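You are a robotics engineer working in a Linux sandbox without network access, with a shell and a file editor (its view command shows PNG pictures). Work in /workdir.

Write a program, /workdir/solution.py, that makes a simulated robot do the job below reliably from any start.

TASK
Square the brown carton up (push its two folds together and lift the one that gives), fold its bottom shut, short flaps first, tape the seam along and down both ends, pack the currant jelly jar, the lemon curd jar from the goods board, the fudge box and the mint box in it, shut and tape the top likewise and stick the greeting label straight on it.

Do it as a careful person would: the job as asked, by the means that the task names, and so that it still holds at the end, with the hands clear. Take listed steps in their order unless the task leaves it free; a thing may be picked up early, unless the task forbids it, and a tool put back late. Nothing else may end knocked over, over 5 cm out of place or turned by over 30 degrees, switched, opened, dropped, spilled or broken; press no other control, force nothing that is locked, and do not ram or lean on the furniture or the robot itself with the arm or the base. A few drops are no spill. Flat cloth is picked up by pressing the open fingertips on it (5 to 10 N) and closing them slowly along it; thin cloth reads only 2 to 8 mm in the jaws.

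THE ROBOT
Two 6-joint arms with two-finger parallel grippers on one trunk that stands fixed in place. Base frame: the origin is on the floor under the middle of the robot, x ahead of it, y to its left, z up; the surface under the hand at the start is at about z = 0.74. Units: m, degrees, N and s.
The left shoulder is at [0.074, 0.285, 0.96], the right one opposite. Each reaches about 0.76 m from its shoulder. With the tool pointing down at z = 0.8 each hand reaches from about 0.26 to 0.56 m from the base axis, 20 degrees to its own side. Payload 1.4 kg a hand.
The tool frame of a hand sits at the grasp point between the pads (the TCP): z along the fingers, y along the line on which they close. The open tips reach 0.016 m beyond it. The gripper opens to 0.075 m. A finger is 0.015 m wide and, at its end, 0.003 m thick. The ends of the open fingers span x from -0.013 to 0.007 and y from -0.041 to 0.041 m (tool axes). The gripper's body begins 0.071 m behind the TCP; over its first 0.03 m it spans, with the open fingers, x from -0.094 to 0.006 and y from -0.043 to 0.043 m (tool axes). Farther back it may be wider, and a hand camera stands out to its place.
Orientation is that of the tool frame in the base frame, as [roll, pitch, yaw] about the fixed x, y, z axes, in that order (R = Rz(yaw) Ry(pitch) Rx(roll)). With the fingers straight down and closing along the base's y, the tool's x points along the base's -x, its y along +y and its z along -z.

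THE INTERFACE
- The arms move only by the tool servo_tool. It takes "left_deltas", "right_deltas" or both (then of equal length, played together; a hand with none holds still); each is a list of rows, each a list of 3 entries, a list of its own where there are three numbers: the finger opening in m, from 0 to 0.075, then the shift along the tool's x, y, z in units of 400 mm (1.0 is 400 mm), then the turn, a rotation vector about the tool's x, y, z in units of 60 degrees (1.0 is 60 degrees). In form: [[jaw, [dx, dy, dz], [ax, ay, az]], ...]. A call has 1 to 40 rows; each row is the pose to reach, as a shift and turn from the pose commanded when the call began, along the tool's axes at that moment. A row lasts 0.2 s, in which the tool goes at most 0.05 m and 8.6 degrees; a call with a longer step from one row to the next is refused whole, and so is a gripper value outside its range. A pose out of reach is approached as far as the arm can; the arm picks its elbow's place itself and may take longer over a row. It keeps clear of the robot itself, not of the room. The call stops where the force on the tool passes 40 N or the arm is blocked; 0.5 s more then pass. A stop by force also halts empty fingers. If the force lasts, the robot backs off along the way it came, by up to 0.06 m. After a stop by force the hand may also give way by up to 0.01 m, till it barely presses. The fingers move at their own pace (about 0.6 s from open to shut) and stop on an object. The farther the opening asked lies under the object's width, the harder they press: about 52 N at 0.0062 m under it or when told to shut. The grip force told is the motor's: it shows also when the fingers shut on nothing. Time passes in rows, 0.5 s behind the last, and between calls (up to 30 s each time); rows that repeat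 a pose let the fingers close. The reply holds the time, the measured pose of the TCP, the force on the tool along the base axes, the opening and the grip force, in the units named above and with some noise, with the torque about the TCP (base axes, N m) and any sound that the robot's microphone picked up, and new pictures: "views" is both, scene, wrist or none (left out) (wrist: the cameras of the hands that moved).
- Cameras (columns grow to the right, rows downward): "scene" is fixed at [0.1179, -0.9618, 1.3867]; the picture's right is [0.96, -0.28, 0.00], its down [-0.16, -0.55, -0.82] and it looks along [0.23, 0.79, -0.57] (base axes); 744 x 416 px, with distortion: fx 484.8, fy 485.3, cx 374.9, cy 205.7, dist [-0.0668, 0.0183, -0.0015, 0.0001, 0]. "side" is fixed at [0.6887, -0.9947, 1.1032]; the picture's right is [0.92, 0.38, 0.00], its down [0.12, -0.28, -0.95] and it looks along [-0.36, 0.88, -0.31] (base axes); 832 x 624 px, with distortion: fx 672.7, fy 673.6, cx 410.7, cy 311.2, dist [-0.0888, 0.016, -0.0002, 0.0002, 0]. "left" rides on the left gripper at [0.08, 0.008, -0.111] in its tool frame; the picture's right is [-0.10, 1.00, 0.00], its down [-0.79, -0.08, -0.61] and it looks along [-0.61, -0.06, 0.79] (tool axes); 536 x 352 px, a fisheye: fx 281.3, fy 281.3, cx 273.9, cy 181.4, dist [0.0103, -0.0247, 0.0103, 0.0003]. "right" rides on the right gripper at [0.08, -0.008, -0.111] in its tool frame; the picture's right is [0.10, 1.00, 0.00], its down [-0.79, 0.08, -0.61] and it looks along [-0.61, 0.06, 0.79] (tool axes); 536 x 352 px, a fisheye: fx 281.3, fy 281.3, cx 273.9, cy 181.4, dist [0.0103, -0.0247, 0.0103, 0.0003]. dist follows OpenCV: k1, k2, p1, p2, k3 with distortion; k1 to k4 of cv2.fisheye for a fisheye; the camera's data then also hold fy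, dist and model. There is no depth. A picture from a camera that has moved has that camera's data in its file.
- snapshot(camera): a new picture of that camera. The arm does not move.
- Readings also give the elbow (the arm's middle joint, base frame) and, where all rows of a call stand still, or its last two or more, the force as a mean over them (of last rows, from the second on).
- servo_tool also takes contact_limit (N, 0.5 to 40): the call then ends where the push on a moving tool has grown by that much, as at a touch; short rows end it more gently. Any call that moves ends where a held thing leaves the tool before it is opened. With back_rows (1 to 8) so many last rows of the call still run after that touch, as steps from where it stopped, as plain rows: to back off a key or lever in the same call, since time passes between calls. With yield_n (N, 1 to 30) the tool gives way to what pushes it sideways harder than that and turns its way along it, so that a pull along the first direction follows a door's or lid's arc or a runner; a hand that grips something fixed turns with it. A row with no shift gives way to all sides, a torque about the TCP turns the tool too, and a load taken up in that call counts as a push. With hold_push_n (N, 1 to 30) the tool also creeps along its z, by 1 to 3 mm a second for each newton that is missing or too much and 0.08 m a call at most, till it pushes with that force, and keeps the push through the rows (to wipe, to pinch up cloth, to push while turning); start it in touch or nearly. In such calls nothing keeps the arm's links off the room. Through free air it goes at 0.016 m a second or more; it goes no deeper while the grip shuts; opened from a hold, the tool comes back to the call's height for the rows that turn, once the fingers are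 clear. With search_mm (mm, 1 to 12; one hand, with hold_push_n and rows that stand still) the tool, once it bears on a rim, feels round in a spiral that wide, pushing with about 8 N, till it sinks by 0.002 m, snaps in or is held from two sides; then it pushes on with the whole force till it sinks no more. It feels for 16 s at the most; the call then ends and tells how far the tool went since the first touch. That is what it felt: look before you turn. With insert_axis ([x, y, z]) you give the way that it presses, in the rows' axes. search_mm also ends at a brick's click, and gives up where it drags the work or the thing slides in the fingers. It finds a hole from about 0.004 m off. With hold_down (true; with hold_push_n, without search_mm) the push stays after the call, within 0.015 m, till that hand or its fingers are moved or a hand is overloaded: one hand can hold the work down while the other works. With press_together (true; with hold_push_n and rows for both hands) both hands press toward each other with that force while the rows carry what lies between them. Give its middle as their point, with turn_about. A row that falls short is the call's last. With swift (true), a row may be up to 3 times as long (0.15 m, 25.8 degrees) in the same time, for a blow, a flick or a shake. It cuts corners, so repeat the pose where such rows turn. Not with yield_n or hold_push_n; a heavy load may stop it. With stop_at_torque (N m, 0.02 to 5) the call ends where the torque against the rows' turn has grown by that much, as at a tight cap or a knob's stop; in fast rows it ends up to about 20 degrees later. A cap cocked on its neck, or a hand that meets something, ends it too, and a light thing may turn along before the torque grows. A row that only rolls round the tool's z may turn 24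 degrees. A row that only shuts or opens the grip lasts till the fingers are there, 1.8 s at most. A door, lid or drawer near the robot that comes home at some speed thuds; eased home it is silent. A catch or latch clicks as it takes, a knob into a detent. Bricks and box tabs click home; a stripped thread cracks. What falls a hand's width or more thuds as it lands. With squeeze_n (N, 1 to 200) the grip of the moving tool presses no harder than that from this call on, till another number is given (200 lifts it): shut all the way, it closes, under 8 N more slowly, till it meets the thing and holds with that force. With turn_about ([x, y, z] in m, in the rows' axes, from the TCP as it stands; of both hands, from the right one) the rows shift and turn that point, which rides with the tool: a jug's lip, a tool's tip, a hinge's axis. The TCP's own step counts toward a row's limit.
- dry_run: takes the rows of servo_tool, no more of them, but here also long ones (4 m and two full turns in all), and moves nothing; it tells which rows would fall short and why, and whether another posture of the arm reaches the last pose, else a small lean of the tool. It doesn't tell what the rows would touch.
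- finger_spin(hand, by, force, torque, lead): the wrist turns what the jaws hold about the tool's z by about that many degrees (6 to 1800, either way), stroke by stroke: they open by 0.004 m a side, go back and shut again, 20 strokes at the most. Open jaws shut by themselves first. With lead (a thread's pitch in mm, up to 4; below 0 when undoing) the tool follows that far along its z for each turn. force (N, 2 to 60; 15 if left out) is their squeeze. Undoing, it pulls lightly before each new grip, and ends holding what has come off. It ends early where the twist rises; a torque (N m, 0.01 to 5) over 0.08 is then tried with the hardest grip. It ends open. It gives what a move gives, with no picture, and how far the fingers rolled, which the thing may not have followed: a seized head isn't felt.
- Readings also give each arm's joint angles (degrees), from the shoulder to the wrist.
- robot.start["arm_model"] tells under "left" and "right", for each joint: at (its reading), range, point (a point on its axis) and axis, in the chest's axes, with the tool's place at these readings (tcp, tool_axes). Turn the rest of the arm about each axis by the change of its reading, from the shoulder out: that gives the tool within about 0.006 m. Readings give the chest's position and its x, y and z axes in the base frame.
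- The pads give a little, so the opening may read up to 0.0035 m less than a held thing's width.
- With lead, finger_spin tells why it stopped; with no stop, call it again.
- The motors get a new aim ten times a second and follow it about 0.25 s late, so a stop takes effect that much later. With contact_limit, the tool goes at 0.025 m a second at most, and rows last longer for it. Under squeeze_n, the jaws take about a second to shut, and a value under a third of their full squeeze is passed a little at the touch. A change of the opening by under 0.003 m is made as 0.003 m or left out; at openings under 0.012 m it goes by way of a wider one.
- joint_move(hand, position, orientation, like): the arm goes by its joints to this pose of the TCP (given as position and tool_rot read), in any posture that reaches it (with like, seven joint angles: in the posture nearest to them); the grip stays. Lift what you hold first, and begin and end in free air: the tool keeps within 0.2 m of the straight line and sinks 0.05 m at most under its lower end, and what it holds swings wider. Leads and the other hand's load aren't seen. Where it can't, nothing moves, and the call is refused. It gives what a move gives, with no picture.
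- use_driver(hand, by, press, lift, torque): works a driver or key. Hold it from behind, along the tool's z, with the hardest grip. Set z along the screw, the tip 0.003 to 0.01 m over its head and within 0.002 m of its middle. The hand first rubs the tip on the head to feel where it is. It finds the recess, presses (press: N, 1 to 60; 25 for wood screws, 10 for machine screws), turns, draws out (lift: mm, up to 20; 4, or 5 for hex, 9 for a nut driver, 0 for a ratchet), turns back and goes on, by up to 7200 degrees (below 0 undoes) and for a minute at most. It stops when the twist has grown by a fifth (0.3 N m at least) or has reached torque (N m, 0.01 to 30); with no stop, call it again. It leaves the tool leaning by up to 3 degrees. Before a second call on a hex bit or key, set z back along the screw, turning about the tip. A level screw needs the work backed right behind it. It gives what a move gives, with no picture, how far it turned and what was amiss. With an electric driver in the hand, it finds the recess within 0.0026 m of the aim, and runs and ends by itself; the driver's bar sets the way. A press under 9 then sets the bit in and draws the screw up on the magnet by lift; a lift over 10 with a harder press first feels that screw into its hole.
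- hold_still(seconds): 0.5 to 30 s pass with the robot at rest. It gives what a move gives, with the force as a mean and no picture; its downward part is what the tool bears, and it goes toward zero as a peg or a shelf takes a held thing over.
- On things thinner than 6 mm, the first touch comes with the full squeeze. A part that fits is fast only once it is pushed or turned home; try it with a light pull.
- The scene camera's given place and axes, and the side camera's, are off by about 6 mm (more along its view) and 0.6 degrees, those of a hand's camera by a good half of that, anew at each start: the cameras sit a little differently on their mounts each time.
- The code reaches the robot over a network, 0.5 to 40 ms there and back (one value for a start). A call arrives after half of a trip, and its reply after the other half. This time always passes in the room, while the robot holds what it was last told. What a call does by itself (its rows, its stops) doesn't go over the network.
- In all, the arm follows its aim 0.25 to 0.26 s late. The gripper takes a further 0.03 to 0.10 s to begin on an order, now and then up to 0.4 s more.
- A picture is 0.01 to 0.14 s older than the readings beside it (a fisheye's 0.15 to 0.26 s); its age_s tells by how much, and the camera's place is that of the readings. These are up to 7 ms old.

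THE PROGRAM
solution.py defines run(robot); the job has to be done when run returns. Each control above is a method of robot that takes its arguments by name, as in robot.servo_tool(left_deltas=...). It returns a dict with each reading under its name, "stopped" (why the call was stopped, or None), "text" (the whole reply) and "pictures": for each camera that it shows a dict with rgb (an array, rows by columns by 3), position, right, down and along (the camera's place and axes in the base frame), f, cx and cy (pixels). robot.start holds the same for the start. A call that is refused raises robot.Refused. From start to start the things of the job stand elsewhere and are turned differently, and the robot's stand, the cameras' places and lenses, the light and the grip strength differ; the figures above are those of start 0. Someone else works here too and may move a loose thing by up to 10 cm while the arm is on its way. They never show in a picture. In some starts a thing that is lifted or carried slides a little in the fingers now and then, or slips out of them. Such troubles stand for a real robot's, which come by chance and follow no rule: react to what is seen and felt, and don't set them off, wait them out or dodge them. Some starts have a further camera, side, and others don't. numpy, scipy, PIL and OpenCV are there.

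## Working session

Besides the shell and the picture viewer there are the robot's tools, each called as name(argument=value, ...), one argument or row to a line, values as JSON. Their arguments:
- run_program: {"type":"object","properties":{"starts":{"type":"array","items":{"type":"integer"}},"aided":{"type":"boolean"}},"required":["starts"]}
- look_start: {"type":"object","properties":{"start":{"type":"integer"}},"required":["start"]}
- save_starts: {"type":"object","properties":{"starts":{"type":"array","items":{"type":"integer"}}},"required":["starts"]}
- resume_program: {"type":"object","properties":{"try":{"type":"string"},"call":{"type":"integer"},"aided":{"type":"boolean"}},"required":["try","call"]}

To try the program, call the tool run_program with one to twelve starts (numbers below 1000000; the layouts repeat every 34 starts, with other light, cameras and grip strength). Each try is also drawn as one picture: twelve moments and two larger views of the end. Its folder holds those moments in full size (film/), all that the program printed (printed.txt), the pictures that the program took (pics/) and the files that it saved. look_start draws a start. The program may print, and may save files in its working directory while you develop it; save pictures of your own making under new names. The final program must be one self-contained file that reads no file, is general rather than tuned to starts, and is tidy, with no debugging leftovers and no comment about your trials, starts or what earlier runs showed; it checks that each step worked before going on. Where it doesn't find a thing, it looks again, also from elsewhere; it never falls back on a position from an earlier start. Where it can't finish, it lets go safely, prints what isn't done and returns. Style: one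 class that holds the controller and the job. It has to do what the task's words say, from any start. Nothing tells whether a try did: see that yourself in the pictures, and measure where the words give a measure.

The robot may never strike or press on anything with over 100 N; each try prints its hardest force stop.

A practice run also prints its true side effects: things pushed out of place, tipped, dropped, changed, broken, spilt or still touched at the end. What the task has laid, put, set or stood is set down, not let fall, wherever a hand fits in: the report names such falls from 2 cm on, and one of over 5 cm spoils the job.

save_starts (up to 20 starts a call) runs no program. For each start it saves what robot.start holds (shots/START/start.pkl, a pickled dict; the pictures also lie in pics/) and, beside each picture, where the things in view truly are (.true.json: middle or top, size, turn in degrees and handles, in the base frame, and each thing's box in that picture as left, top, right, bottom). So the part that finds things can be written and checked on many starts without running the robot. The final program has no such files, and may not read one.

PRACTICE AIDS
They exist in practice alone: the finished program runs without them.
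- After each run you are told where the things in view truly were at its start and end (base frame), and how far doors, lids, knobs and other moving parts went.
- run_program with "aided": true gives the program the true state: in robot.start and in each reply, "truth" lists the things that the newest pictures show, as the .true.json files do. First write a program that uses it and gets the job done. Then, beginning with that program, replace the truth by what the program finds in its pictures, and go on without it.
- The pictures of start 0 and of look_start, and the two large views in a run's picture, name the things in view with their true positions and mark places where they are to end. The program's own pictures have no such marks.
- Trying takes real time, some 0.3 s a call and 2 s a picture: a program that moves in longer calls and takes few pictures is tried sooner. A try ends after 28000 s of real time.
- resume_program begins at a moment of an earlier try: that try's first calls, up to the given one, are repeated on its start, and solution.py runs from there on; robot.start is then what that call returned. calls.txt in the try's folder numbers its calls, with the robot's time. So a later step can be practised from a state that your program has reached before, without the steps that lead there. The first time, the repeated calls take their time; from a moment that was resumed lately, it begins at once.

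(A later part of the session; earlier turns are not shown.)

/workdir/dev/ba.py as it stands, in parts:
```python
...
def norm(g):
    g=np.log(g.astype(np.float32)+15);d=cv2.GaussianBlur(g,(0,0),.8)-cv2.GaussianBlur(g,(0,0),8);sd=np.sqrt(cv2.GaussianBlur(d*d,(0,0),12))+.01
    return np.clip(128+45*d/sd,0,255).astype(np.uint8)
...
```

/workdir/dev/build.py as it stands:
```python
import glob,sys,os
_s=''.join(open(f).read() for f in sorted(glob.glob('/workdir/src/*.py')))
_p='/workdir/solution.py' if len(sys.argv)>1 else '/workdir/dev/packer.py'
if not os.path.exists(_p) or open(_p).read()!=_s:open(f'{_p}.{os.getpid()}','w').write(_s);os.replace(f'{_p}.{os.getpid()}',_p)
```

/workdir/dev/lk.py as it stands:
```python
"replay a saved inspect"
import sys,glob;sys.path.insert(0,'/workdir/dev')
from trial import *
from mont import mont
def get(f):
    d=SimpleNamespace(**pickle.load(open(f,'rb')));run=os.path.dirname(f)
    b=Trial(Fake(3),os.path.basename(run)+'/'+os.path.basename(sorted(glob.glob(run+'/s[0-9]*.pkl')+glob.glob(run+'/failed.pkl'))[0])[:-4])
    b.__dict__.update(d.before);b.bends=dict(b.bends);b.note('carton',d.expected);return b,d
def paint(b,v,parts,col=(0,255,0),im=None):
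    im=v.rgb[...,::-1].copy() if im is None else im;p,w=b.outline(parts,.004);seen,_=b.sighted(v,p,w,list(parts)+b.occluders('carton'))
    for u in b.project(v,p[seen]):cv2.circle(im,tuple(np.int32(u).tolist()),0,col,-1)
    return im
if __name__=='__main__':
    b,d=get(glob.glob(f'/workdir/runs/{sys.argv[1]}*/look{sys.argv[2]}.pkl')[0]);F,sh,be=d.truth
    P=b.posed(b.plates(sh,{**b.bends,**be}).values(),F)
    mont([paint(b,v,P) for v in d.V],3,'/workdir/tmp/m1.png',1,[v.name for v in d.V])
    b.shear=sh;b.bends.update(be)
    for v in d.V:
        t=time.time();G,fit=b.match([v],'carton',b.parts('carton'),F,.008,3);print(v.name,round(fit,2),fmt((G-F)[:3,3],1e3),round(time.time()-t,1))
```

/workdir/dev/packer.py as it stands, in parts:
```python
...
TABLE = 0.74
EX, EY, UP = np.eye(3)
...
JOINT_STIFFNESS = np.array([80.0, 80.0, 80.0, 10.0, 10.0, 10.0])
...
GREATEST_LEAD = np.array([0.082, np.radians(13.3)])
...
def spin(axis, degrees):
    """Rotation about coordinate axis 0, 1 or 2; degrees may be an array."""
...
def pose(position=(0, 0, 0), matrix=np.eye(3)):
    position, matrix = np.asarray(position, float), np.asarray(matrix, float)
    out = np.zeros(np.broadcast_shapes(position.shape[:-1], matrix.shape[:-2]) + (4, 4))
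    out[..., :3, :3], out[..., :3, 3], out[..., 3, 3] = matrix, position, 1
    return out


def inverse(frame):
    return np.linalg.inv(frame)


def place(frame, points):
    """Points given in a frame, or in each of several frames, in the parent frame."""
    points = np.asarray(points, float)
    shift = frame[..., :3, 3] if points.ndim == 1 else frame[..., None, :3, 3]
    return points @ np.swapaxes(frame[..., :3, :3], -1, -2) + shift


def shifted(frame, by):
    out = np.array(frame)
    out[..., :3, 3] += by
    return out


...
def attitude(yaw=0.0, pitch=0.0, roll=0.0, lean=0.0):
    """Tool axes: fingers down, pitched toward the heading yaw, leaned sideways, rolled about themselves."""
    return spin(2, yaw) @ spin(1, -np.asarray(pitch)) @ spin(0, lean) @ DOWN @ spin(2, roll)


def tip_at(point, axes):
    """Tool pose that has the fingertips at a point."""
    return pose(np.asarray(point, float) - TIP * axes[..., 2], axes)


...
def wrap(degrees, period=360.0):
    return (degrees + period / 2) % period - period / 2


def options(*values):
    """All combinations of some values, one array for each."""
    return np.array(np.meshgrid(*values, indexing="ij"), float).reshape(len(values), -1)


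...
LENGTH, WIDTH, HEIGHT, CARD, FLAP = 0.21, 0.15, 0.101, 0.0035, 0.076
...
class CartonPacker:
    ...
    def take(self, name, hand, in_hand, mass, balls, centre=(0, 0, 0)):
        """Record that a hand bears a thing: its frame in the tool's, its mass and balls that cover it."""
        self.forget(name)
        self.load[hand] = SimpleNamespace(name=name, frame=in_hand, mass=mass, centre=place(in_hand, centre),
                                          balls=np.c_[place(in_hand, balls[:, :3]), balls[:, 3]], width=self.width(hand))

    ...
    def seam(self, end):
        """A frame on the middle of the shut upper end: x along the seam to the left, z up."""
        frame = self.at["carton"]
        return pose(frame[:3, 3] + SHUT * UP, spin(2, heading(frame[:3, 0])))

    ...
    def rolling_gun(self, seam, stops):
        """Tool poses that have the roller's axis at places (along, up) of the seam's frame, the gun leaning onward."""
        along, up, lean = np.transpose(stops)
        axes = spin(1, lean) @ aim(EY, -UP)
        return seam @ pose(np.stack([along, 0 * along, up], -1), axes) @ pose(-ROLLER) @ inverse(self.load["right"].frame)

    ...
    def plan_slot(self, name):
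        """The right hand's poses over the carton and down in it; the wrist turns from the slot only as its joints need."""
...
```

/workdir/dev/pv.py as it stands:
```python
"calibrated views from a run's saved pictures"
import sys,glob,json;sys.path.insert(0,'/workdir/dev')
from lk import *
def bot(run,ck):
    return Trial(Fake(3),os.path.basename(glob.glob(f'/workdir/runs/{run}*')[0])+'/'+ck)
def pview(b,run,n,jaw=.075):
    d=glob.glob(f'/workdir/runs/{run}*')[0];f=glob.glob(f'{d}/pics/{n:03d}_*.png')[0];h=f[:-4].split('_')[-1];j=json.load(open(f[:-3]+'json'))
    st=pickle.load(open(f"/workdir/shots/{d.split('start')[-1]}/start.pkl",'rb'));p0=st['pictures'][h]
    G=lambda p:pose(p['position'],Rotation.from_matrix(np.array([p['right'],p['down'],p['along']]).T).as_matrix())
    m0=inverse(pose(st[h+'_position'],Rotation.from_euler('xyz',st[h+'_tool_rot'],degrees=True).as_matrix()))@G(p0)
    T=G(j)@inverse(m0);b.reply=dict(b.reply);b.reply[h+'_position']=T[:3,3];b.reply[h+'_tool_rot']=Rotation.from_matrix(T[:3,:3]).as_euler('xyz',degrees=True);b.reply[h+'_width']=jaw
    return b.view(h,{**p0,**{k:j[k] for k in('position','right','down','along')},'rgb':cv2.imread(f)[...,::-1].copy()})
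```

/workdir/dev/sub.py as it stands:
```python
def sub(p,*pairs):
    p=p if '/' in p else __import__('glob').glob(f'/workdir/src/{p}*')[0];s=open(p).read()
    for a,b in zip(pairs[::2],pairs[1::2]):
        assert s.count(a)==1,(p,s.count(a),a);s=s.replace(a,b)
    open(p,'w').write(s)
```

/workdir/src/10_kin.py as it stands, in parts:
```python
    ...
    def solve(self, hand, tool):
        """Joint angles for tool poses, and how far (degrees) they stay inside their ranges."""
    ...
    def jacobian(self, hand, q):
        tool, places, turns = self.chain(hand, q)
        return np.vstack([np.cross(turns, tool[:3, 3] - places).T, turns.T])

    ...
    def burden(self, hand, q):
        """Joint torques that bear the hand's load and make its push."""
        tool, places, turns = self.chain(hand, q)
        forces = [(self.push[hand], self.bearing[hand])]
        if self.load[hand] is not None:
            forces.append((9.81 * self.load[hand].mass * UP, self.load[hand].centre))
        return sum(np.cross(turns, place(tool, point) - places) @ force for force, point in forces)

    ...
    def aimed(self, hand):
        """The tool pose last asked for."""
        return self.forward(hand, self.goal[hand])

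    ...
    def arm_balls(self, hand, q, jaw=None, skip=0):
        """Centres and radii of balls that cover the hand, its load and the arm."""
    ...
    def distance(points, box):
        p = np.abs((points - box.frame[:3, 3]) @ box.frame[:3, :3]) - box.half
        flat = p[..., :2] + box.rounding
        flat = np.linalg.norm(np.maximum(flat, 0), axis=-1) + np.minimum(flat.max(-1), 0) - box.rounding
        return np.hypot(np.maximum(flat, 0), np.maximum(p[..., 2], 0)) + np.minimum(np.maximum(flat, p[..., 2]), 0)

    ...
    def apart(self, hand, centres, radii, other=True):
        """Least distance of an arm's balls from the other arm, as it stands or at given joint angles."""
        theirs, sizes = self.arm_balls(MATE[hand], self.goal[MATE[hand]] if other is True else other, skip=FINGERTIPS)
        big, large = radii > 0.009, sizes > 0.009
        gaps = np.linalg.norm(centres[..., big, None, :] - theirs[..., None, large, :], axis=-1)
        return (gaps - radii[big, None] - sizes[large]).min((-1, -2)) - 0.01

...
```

View /workdir/tmp/m1.png

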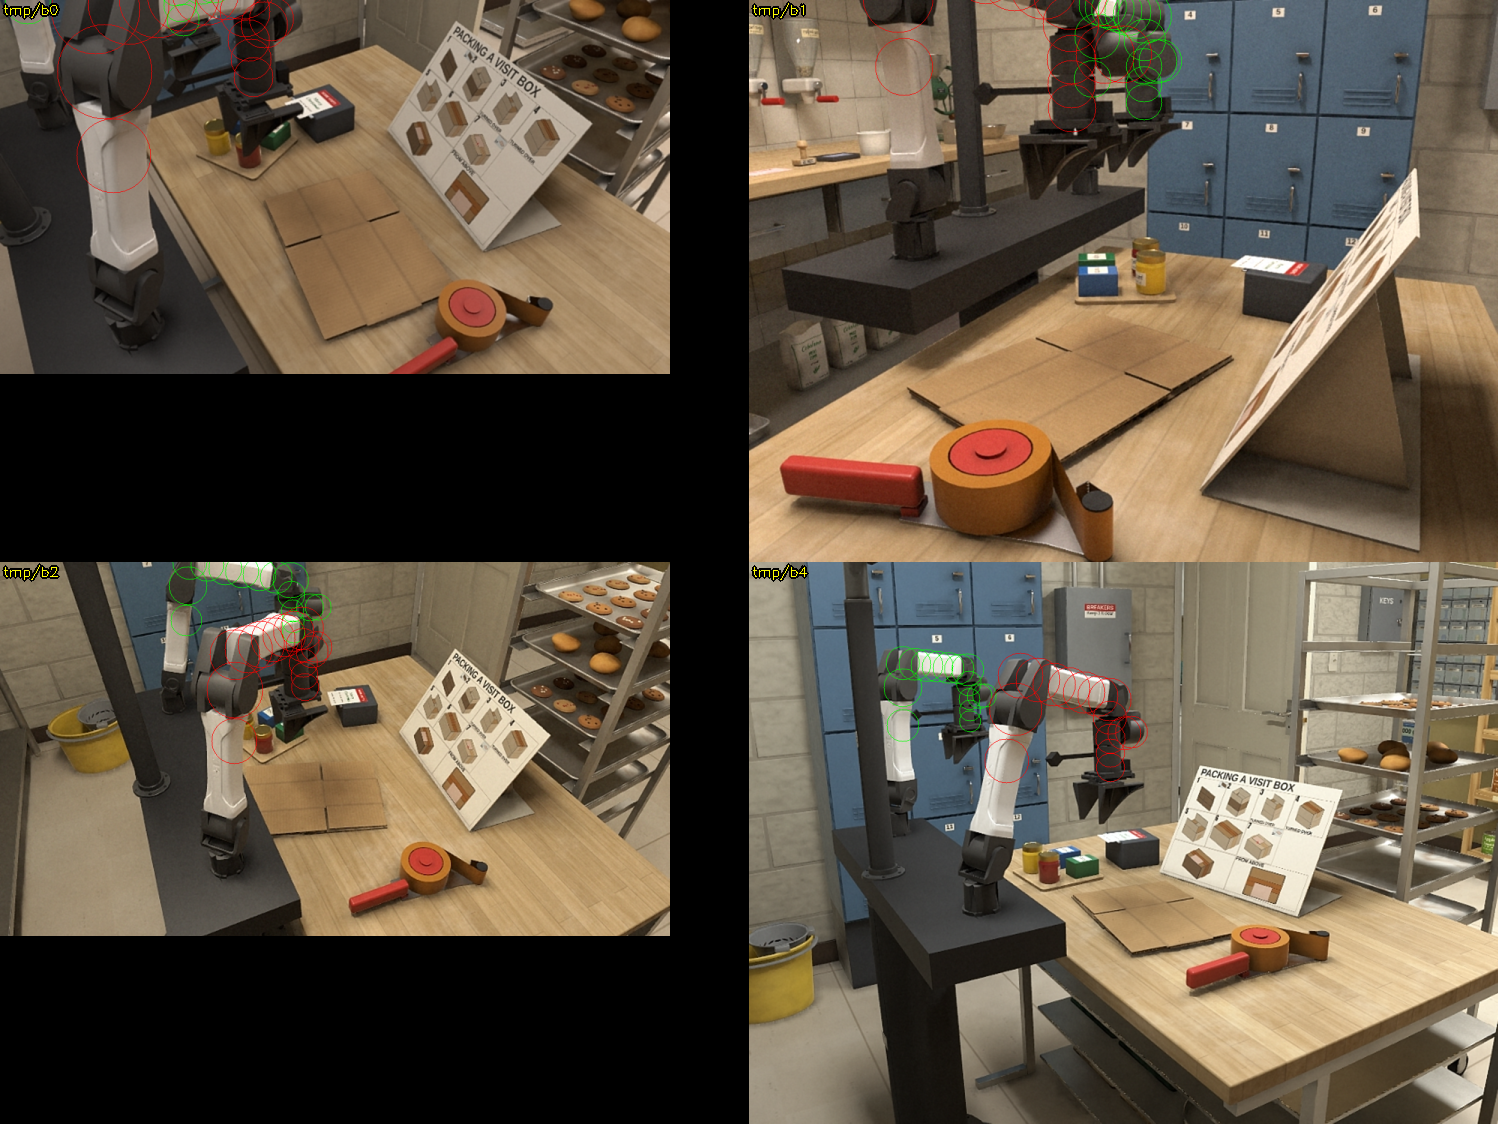

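```bash
cd /workdir/dev; cat > t_lean.py <<'E'
from pv import *
for run,ck in(('081_start39','trouble248'),('081_start42','trouble241'),('081_start34','trouble215'),('081_start34','trouble549')):
    b=bot(run,ck);end='top' if '549' in ck else 'bottom';seam=b.seam(end);r=.013;wall=LENGTH/2+CARD+r
    T=shifted(b.aimed('left'),-.025*UP);ql=b.solve('left',T)[0];print(run,fmt(place(inverse(seam),place(T,TIP*UP)),1e3),fmt(np.degrees(ql)),np.round(seam[:3,:3].T@T[:3,2],2))
    for st in[(-.02,r,20),(.04,r,35),(.097,r,46),(.102,r+.005,50),(wall+.012,r,50),(wall+.021,r,50),(wall+.012,-.011,50),(wall,-.046,50),(wall,-.046,22),(wall+.025,.04,35)]:
        q=b.solve('right',b.rolling_gun(seam,[st]))[0][0];A,ra=b.arm_balls('left',ql,0);B,rb=b.arm_balls('right',q)
        G=np.linalg.norm(A[:,None]-B,axis=-1)-ra[:,None]-rb;i,j=np.unravel_index(G.argmin(),G.shape);print('  ',np.round(st,3),f'{G.min()*1e3:.0f}',i-len(ra),j-len(rb))
b=bot('081_start34','s8')
b.take('mint box','right',inverse(pose([0,-.006,.044],spin(2,90)@attitude(0,0))),.07,np.array([[0,0,.02,.028]]));s=b.plan_slot('mint box');q=b.solve('right',s.low)[0];print(np.degrees(q).round())
A,ra=b.arm_balls('right',q,.05)
for k,o in b.obstacles.items():
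    d=b.distance(A,o)-ra
    if d.min()<.01:print(k,round(d.min()*1e3),d.argmin()-len(ra))
E
OMP_NUM_THREADS=1 python3 t_lean.py
```

```text
081_start39 [80 -50 0] [26 52 59 50 40 26] [-0.53  0.6  -0.6 ]
   [-0.02   0.013 20.   ] 90 -63 -16
   [ 0.04   0.013 35.   ] 39 -63 -16
   [ 0.097  0.013 46.   ] 25 -63 -16
   [ 0.102  0.018 50.   ] 28 -63 -16
   [ 0.134  0.013 50.   ] 30 -7 -13
   [ 0.142  0.013 50.   ] 24 -7 -13
   [ 0.134 -0.011 50.   ] 25 -13 -20
   [ 0.122 -0.046 50.   ] 29 -13 -21
   [ 0.122 -0.046 22.   ] 28 -63 -18
   [ 0.146  0.04  35.   ] 49 -13 -18
081_start42 [80 -50 0] [26 47 66 47 40 26] [-0.51  0.61 -0.6 ]
   [-0.02   0.013 20.   ] 90 -63 -16
   [ 0.04   0.013 35.   ] 39 -63 -16
   [ 0.097  0.013 46.   ] 25 -63 -16
   [ 0.102  0.018 50.   ] 28 -63 -16
   [ 0.134  0.013 50.   ] 35 -7 -13
   [ 0.142  0.013 50.   ] 29 -7 -13
   [ 0.134 -0.011 50.   ] 29 -13 -20
   [ 0.122 -0.046 50.   ] 33 -13 -21
   [ 0.122 -0.046 22.   ] 28 -63 -18
   [ 0.146  0.04  35.   ] 52 -13 -18
081_start34 [80 -50 0] [37 58 49 52 40 28] [-0.44  0.67 -0.6 ]
   [-0.02   0.013 20.   ] 90 -63 -16
   [ 0.04   0.013 35.   ] 39 -63 -16
   [ 0.097  0.013 46.   ] 25 -63 -16
   [ 0.102  0.018 50.   ] 28 -63 -16
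   [ 0.134  0.013 50.   ] 47 -59 -16
   [ 0.142  0.013 50.   ] 47 -13 -19
   [ 0.134 -0.011 50.   ] 44 -13 -20
   [ 0.122 -0.046 50.   ] 43 -63 -18
   [ 0.122 -0.046 22.   ] 28 -63 -18
   [ 0.146  0.04  35.   ] 60 -55 -16
081_start34 [60 -50 0] [37 66 47 48 43 26] [-0.38  0.65 -0.66]
   [-0.02   0.013 20.   ] 72 -63 -16
   [ 0.04   0.013 35.   ] 26 -63 -16
   [ 0.097  0.013 46.   ] 36 -63 -16
   [ 0.102  0.018 50.   ] 40 -63 -16
   [ 0.134  0.013 50.   ] 45 -13 -19
   [ 0.142  0.013 50.   ] 45 -13 -19
   [ 0.134 -0.011 50.   ] 46 -13 -19
   [ 0.122 -0.046 50.   ] 45 -13 -21
   [ 0.122 -0.046 22.   ] 41 -63 -18
   [ 0.146  0.04  35.   ] 52 -13 -18
[ 15.  35. 106.  53.  92.  84.]
table 4 -13
fudge box 0 8 -59
carton bottom right -3 -13
carton top right -5 -16
carton bottom front 1 -13
carton top back -14 -11
```

```bash
cd /workdir; python3 - <<'E'
import sys;sys.path.insert(0,'/workdir/dev')
from sub import sub
sub('10_','''        arm += [(elbow, 0.047)] + [(crook + (wrist - crook) * t, 0.041) for t in (0, 0.17, 0.34, 0.51, 0.68, 0.85)]
''','''        arm += [(elbow + across * turns[..., 2, :], 0.052) for across in (-0.015, 0.015)]
        arm += [(crook + (wrist - crook) * t, 0.042) for t in (0, 0.17, 0.34, 0.51, 0.68, 0.85)]
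''')
E
python3 dev/build.py; cd dev; cat t_tape.py; cat > t_steady.py <<'E'
from pv import *
b=bot('081_start39','trouble248');r=.013;wall=LENGTH/2+CARD+r
for k in list(b.obstacles):
    if not k.startswith(('table','plate','left','right','mast')):del b.obstacles[k]
for end,xy,hd in(('bottom',(.44,-.14),130),('bottom',(.44,-.19),130),('bottom',(.39,-.23),130),('bottom',(.48,-.14),130),('top',(.45,-.195),130),('top',(.39,-.215),130)):
  seam=pose([*xy,TABLE+(.1798 if end=='bottom' else .1056)],spin(2,hd))
  for last in(42,50):
    st=[(-.02,r,20),(.04,r,33),(.097,r,last-4),(wall+.012,r,last),(wall+.012,-.011,last),(wall,-.054,last),(wall+.025,-.054,35)]
    others,m=b.solve('right',b.rolling_gun(seam,st));out=[]
    for x in(-.04,-.02,0,.02,.04,.06,.08):
        yaw,lean,roll=options(np.arange(-180,180,10),[49,53],[90,-90]);tools=tip_at(place(seam,[x,-.043,0]),attitude(yaw,lean,roll));q,mm=b.solve('left',tools);ok=mm>4;q=q[ok];tools=tools[ok]
        if not len(q):out.append('   -   ');continue
        g=np.min([b.apart('left',*b.arm_balls('left',q,0,30),o) for o in others],0)+.01;g2=np.min([b.apart('left',*b.arm_balls('left',q,0,14),o) for o in others],0)+.01
        i=np.minimum(g,g2+.03).argmax();b.push['left']=-12.5*UP;J=b.jacobian('left',q[i]);ld=np.linalg.norm((J@(b.burden('left',q[i])/JOINT_STIFFNESS)).reshape(2,3),axis=1)/GREATEST_LEAD
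        out.append(f'{g[i]*1e3:3.0f}/{g2[i]*1e3:2.0f} m{mm[ok][i]:2.0f} {ld.max():.2f}')
    print(end,xy,last,f'm{m.min():.0f}',' | '.join(out))
E
OMP_NUM_THREADS=1 python3 t_steady.py
```

```text
import sys;sys.path.insert(0,'/workdir/dev')
from paper import *
b=X(Dry(3));b.shear=0
room=dict(b.obstacles);r=ROLLER_RADIUS;first,last=FIRST_LEAN,LAST_LEAN
for x in map(float,sys.argv[1:]):
  for y in (-.16,-.19,-.22,-.25):
    o=[]
    for yaw in (119,125,131,137):
      w=[]
      for end in ('top',):
        b.obstacles=dict(room);b.packed=();b.bends={k:90. for k in b.bends};b.goal['left']=np.radians(REST['left']);b.load['right']=None
        F=pose([x,y,TABLE+SHUT],spin(2,yaw));b.note('carton',F)
        w.append(b.plan_pinch(np.array([F[:3,3]-.02*UP]*2),[F[:3,0]]*2).worth*1e3)
        g=b.gun_grips(True)[0];b.take('tape gun','right',inverse(g),.46,GUN_BALLS);b.jaw['right']=.022;seam=b.seam(end)
        wall,deep=LENGTH/2+CARD+r,-.046
        along=[(-0.02,r,first+5),(0.04,r,35),(SEAM_END,r,last-4)]
        others=b.solve("right",b.rolling_gun(seam,along+[(wall+0.012,r,last),(wall,deep,last)]))[0]
        w.append(b.solve('right',b.rolling_gun(seam,along+[(-wall-.015,deep,first),(-SEAM_END,r,first),(wall,deep,last),(wall,deep,22),(wall+.025,.04,35)]))[1].min())
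        w.append(b.plan_shutting(seam,b.solve("right",b.rolling_gun(seam,[(0.,r,first)]))[0][0]).worth*1e3)
        st=b.plan_steadying(seam,others);w.append(st.worth*1e3)
        q=b.solve('left',st.tool)[0];w.append(min(b.apart('left',*b.arm_balls('left',q,0,FINGERTIPS),k) for k in others)*1e3)
      o.append(' '.join(f'{max(v,-99):3.0f}' for v in w))
    print(x,f'{y:.2f}',' | '.join(o),flush=True)
bottom (0.44, -0.14) 42 m32 -12/-12 m43 1.59 | -14/-14 m36 1.70 |  -4/-4 m16 1.12 |  -4/-4 m28 1.08 |  20/20 m13 0.98 |  22/22 m25 0.94 |  28/28 m27 0.91
bottom (0.44, -0.14) 50 m27 -11/-11 m35 1.72 |  -8/-8 m36 1.70 |  -6/-6 m36 1.68 |  -3/-3 m37 1.60 |   0/ 0 m13 0.98 |   3/ 3 m25 0.94 |  10/10 m27 0.91
bottom (0.44, -0.19) 42 m29  -2/-2 m33 1.85 |   1/ 1 m33 1.79 |  -0/-0 m33 1.69 |  -3/-3 m34 1.67 |  -3/-3 m26 1.14 |  22/22 m13 1.03 |  28/28 m25 0.98
bottom (0.44, -0.19) 50 m28  -0/-0 m33 1.85 |   0/ 0 m33 1.73 |  -0/-0 m33 1.69 |  -1/-1 m34 1.67 |  -4/-4 m26 1.14 |  21/21 m13 1.03 |  22/22 m25 0.98
bottom (0.39, -0.23) 42 m22   3/ 3 m28 1.89 |   2/ 2 m28 1.78 |  -0/-0 m28 1.75 |  -3/-3 m28 1.73 |  20/20 m18 1.11 |  22/22 m30 1.07 |  47/46 m17 0.97
bottom (0.39, -0.23) 50 m18   3/ 3 m28 1.89 |   4/ 4 m28 1.84 |  -0/-0 m28 1.75 |  -1/-1 m28 1.73 |  20/20 m18 1.11 |  21/21 m30 1.07 |  44/44 m17 0.97
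bottom (0.48, -0.14) 42 m39 -12/-12 m26 1.63 | -16/-16 m29 1.53 | -18/-18 m38 1.62 | -16/-16 m38 1.65 |  -3/-3 m15 1.08 |   0/ 0 m26 1.03 |  28/28 m 9 0.95
bottom (0.48, -0.14) 50 m34 -20/-20 m26 1.63 | -15/-15 m29 1.53 | -17/-17 m38 1.49 | -14/-14 m39 1.60 |  -4/-4 m15 1.08 |  -3/-3 m26 1.03 |   8/ 8 m 9 0.95
top (0.45, -0.195) 42 m18  -1/-1 m31 1.84 |   1/ 1 m33 1.78 |  -0/-0 m34 1.73 |  -3/-3 m34 1.68 |  -3/-3 m28 1.17 |  22/22 m16 1.06 |  28/28 m28 1.01
top (0.45, -0.195) 50 m19   3/ 3 m33 1.89 |   3/ 3 m33 1.78 |  -0/-0 m34 1.73 |  -1/-1 m34 1.68 |  -4/-4 m28 1.17 |  21/21 m16 1.06 |  22/22 m28 1.01
top (0.39, -0.215) 42 m11   3/ 3 m29 1.87 |   2/ 2 m29 1.77 |  -0/-0 m29 1.72 |  21/21 m20 1.13 |  20/20 m32 1.08 |  44/44 m20 0.99 |  47/46 m27 0.95
top (0.39, -0.215) 50 m13   3/ 3 m29 1.87 |   4/ 4 m29 1.82 |  -0/-0 m29 1.72 |  20/20 m20 1.13 |  20/20 m32 1.08 |  43/43 m20 0.99 |  44/44 m27 0.95
```

```bash
cd /workdir/dev; cat > t_steady.py <<'E'
from pv import *
b=bot('081_start39','trouble248');r=.013;wall=LENGTH/2+CARD+r
for k in list(b.obstacles):
    if not k.startswith(('table','plate','left','right','mast')):del b.obstacles[k]
for end,xy,hd in(('bottom',(.44,-.14),130),('bottom',(.44,-.14),140),('bottom',(.44,-.19),130),('bottom',(.44,-.19),140),('bottom',(.39,-.23),130),('bottom',(.48,-.14),130),('bottom',(.48,-.19),140),('top',(.45,-.195),130),('top',(.39,-.215),130)):
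  seam=pose([*xy,TABLE+(.1798 if end=='bottom' else .1056)],spin(2,hd));last=50
  st=[(wall+.012,-.011,last),(wall,-.011,last),(wall,-.054,last),(wall,-.054,34),(wall+.012,-.054,35)]
  others,m=b.solve('right',b.rolling_gun(seam,st))
  for y in(-.01,-.025,-.043):
    out=[]
    for x in(0,.02,.04,.06,.08,.09):
        yaw,lean,roll=options(np.arange(-180,180,10),[49,53],[90,-90]);tools=tip_at(place(seam,[x,y,0]),attitude(yaw,lean,roll));q,mm=b.solve('left',tools);b.push['left']=-10*UP
        ld=np.array([(np.linalg.norm((b.jacobian('left',k)@(b.burden('left',k)/JOINT_STIFFNESS)).reshape(2,3),axis=1)/GREATEST_LEAD).max() for k in q]);ok=(mm>4)&(ld<1.2);q=q[ok];tools=tools[ok]
        if not len(q):out.append('   -   ');continue
        g=np.min([b.apart('left',*b.arm_balls('left',q,0,14),o) for o in others],0)+.01;i=g.argmax()
        out.append(f'{g[i]*1e3:3.0f} m{mm[ok][i]:2.0f} {ld[ok][i]:.2f} {wrap(yaw[ok][i]-hd):4.0f}')
    print(end,xy,hd,y,f'm{m.min():.0f}',' | '.join(out))
E
OMP_NUM_THREADS=1 python3 t_steady.py
```

```text
bottom (0.44, -0.14) 130 -0.01 m27 -12 m48 1.12  160 | -13 m52 1.10  160 | -12 m43 1.20  170 | -10 m 6 0.73  120 |  -9 m29 0.75  130 |  -5 m29 0.75  130
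bottom (0.44, -0.14) 130 -0.025 m27 -22 m22 0.91  140 |  -7 m44 1.20  170 |  -7 m45 1.18  170 |  -1 m28 0.76  130 |   5 m28 0.74  130 |   8 m28 0.74  130
bottom (0.44, -0.14) 130 -0.043 m27  -8 m16 0.90  140 |  -4 m28 0.86  140 |   0 m13 0.78  130 |   3 m25 0.75  130 |  13 m27 0.73  130 |  20 m27 0.72  130
bottom (0.44, -0.14) 140 -0.01 m26 -13 m26 0.91  130 |  10 m14 0.82  120 |  10 m27 0.79  120 |  24 m12 0.73  110 |  17 m26 0.70  110 |  16 m26 0.69  110
bottom (0.44, -0.14) 140 -0.025 m26   2 m24 0.90  130 |  25 m10 0.81  120 |  25 m25 0.78  120 |  37 m 7 0.73  110 |  32 m22 0.70  110 |  31 m25 0.69  110
bottom (0.44, -0.14) 140 -0.043 m26  20 m21 0.88  130 |  43 m 4 0.80  120 |  43 m21 0.77  120 |  43 m28 0.75  120 |  50 m18 0.70  110 |  49 m23 0.68  110
bottom (0.44, -0.19) 130 -0.01 m28 -12 m34 1.18  160 | -13 m43 1.17  160 | -13 m 8 0.87  130 | -12 m23 0.83  130 |  11 m 5 0.77  120 |  13 m14 0.75  120
bottom (0.44, -0.19) 130 -0.025 m28 -27 m33 1.17  160 | -22 m18 0.96  140 | -22 m30 0.93  140 |   3 m19 0.83  130 |   5 m30 0.80  130 |  28 m 7 0.75  120
bottom (0.44, -0.19) 130 -0.043 m28 -27 m23 1.07  150 |  -4 m13 0.95  140 |  -4 m26 0.91  140 |  21 m13 0.82  130 |  22 m25 0.79  130 |  25 m29 0.77  130
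bottom (0.44, -0.19) 140 -0.01 m17 -13 m 7 1.00  130 | -13 m23 0.97  130 |  10 m11 0.87  120 |  10 m25 0.84  120 |  17 m11 0.77  110 |  16 m19 0.76  110
bottom (0.44, -0.19) 140 -0.025 m17   2 m 5 0.99  130 |   2 m22 0.95  130 |  25 m 8 0.86  120 |  25 m24 0.83  120 |  32 m 7 0.76  110 |  31 m16 0.75  110
bottom (0.44, -0.19) 140 -0.043 m17  -4 m27 1.06  140 |  20 m19 0.94  130 |  20 m31 0.91  130 |  43 m21 0.81  120 |  44 m30 0.79  120 |  49 m12 0.74  110
bottom (0.39, -0.23) 130 -0.01 m18 -35 m28 1.14  150 | -13 m 9 0.94  130 | -13 m24 0.91  130 |  10 m10 0.82  120 |  11 m24 0.79  120 |  13 m29 0.78  120
bottom (0.39, -0.23) 130 -0.025 m18 -22 m17 1.05  140 |   2 m 5 0.93  130 |   2 m21 0.90  130 |  25 m 5 0.81  120 |  26 m21 0.78  120 |  28 m27 0.77  120
bottom (0.39, -0.23) 130 -0.043 m18  -4 m14 1.03  140 |  -4 m27 1.00  140 |  20 m18 0.88  130 |  21 m30 0.85  130 |  44 m17 0.78  120 |  45 m23 0.76  120
bottom (0.48, -0.14) 130 -0.01 m34 -12 m32 1.11  160 | -13 m41 1.09  160 | -12 m45 1.19  170 | -12 m10 0.79  130 |  -9 m23 0.76  130 |  -5 m28 0.74  130
bottom (0.48, -0.14) 130 -0.025 m34 -27 m30 1.10  160 |  -7 m46 1.19  170 |  -7 m47 1.17  170 |  -5 m47 1.15  170 |   1 m18 0.76  130 |   6 m23 0.74  130
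bottom (0.48, -0.14) 130 -0.043 m34 -25 m38 1.19  170 | -25 m47 1.17  170 |  -4 m15 0.86  140 |  -3 m26 0.83  140 |   8 m 9 0.76  130 |   9 m16 0.74  130
bottom (0.48, -0.19) 140 -0.01 m19 -36 m 4 1.12  140 | -35 m29 1.17  150 | -13 m12 0.96  130 | -12 m26 0.93  130 |  11 m14 0.84  120 |  13 m22 0.82  120
bottom (0.48, -0.19) 140 -0.025 m19 -46 m15 1.18  150 | -22 m20 1.07  140 |   2 m10 0.95  130 |   3 m24 0.91  130 |  26 m11 0.83  120 |  28 m19 0.81  120
bottom (0.48, -0.19) 140 -0.043 m19 -27 m23 1.19  150 |  -4 m18 1.05  140 |  20 m 5 0.93  130 |  21 m22 0.90  130 |  44 m 6 0.81  120 |  45 m15 0.80  120
top (0.45, -0.195) 130 -0.01 m17 -35 m23 1.12  150 | -13 m46 1.18  160 | -13 m11 0.90  130 | -12 m25 0.86  130 |  11 m 9 0.79  120 |  13 m17 0.77  120
top (0.45, -0.195) 130 -0.025 m17 -38 m10 1.05 -140 | -22 m20 0.99  140 |   2 m 5 0.89  130 |   3 m21 0.85  130 |   5 m30 0.81  130 |  22 m11 0.77  120
top (0.45, -0.195) 130 -0.043 m17 -27 m24 1.11  150 |  -4 m15 0.98  140 |  -4 m28 0.94  140 |  21 m16 0.85  130 |  22 m28 0.81  130 |  25 m29 0.79  130
top (0.39, -0.215) 130 -0.01 m11 -13 m12 0.97  130 | -13 m26 0.93  130 |  10 m13 0.84  120 |  10 m27 0.81  120 |  17 m12 0.75  110 |  16 m19 0.74  110
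top (0.39, -0.215) 130 -0.025 m11   2 m 8 0.96  130 |   2 m24 0.92  130 |  25 m 9 0.84  120 |  25 m24 0.80  120 |  32 m 6 0.75  110 |  31 m15 0.73  110
top (0.39, -0.215) 130 -0.043 m11  -4 m29 1.02  140 |  20 m20 0.91  130 |  20 m32 0.87  130 |  43 m20 0.79  120 |  44 m27 0.76  120 |  49 m 9 0.73  110
```

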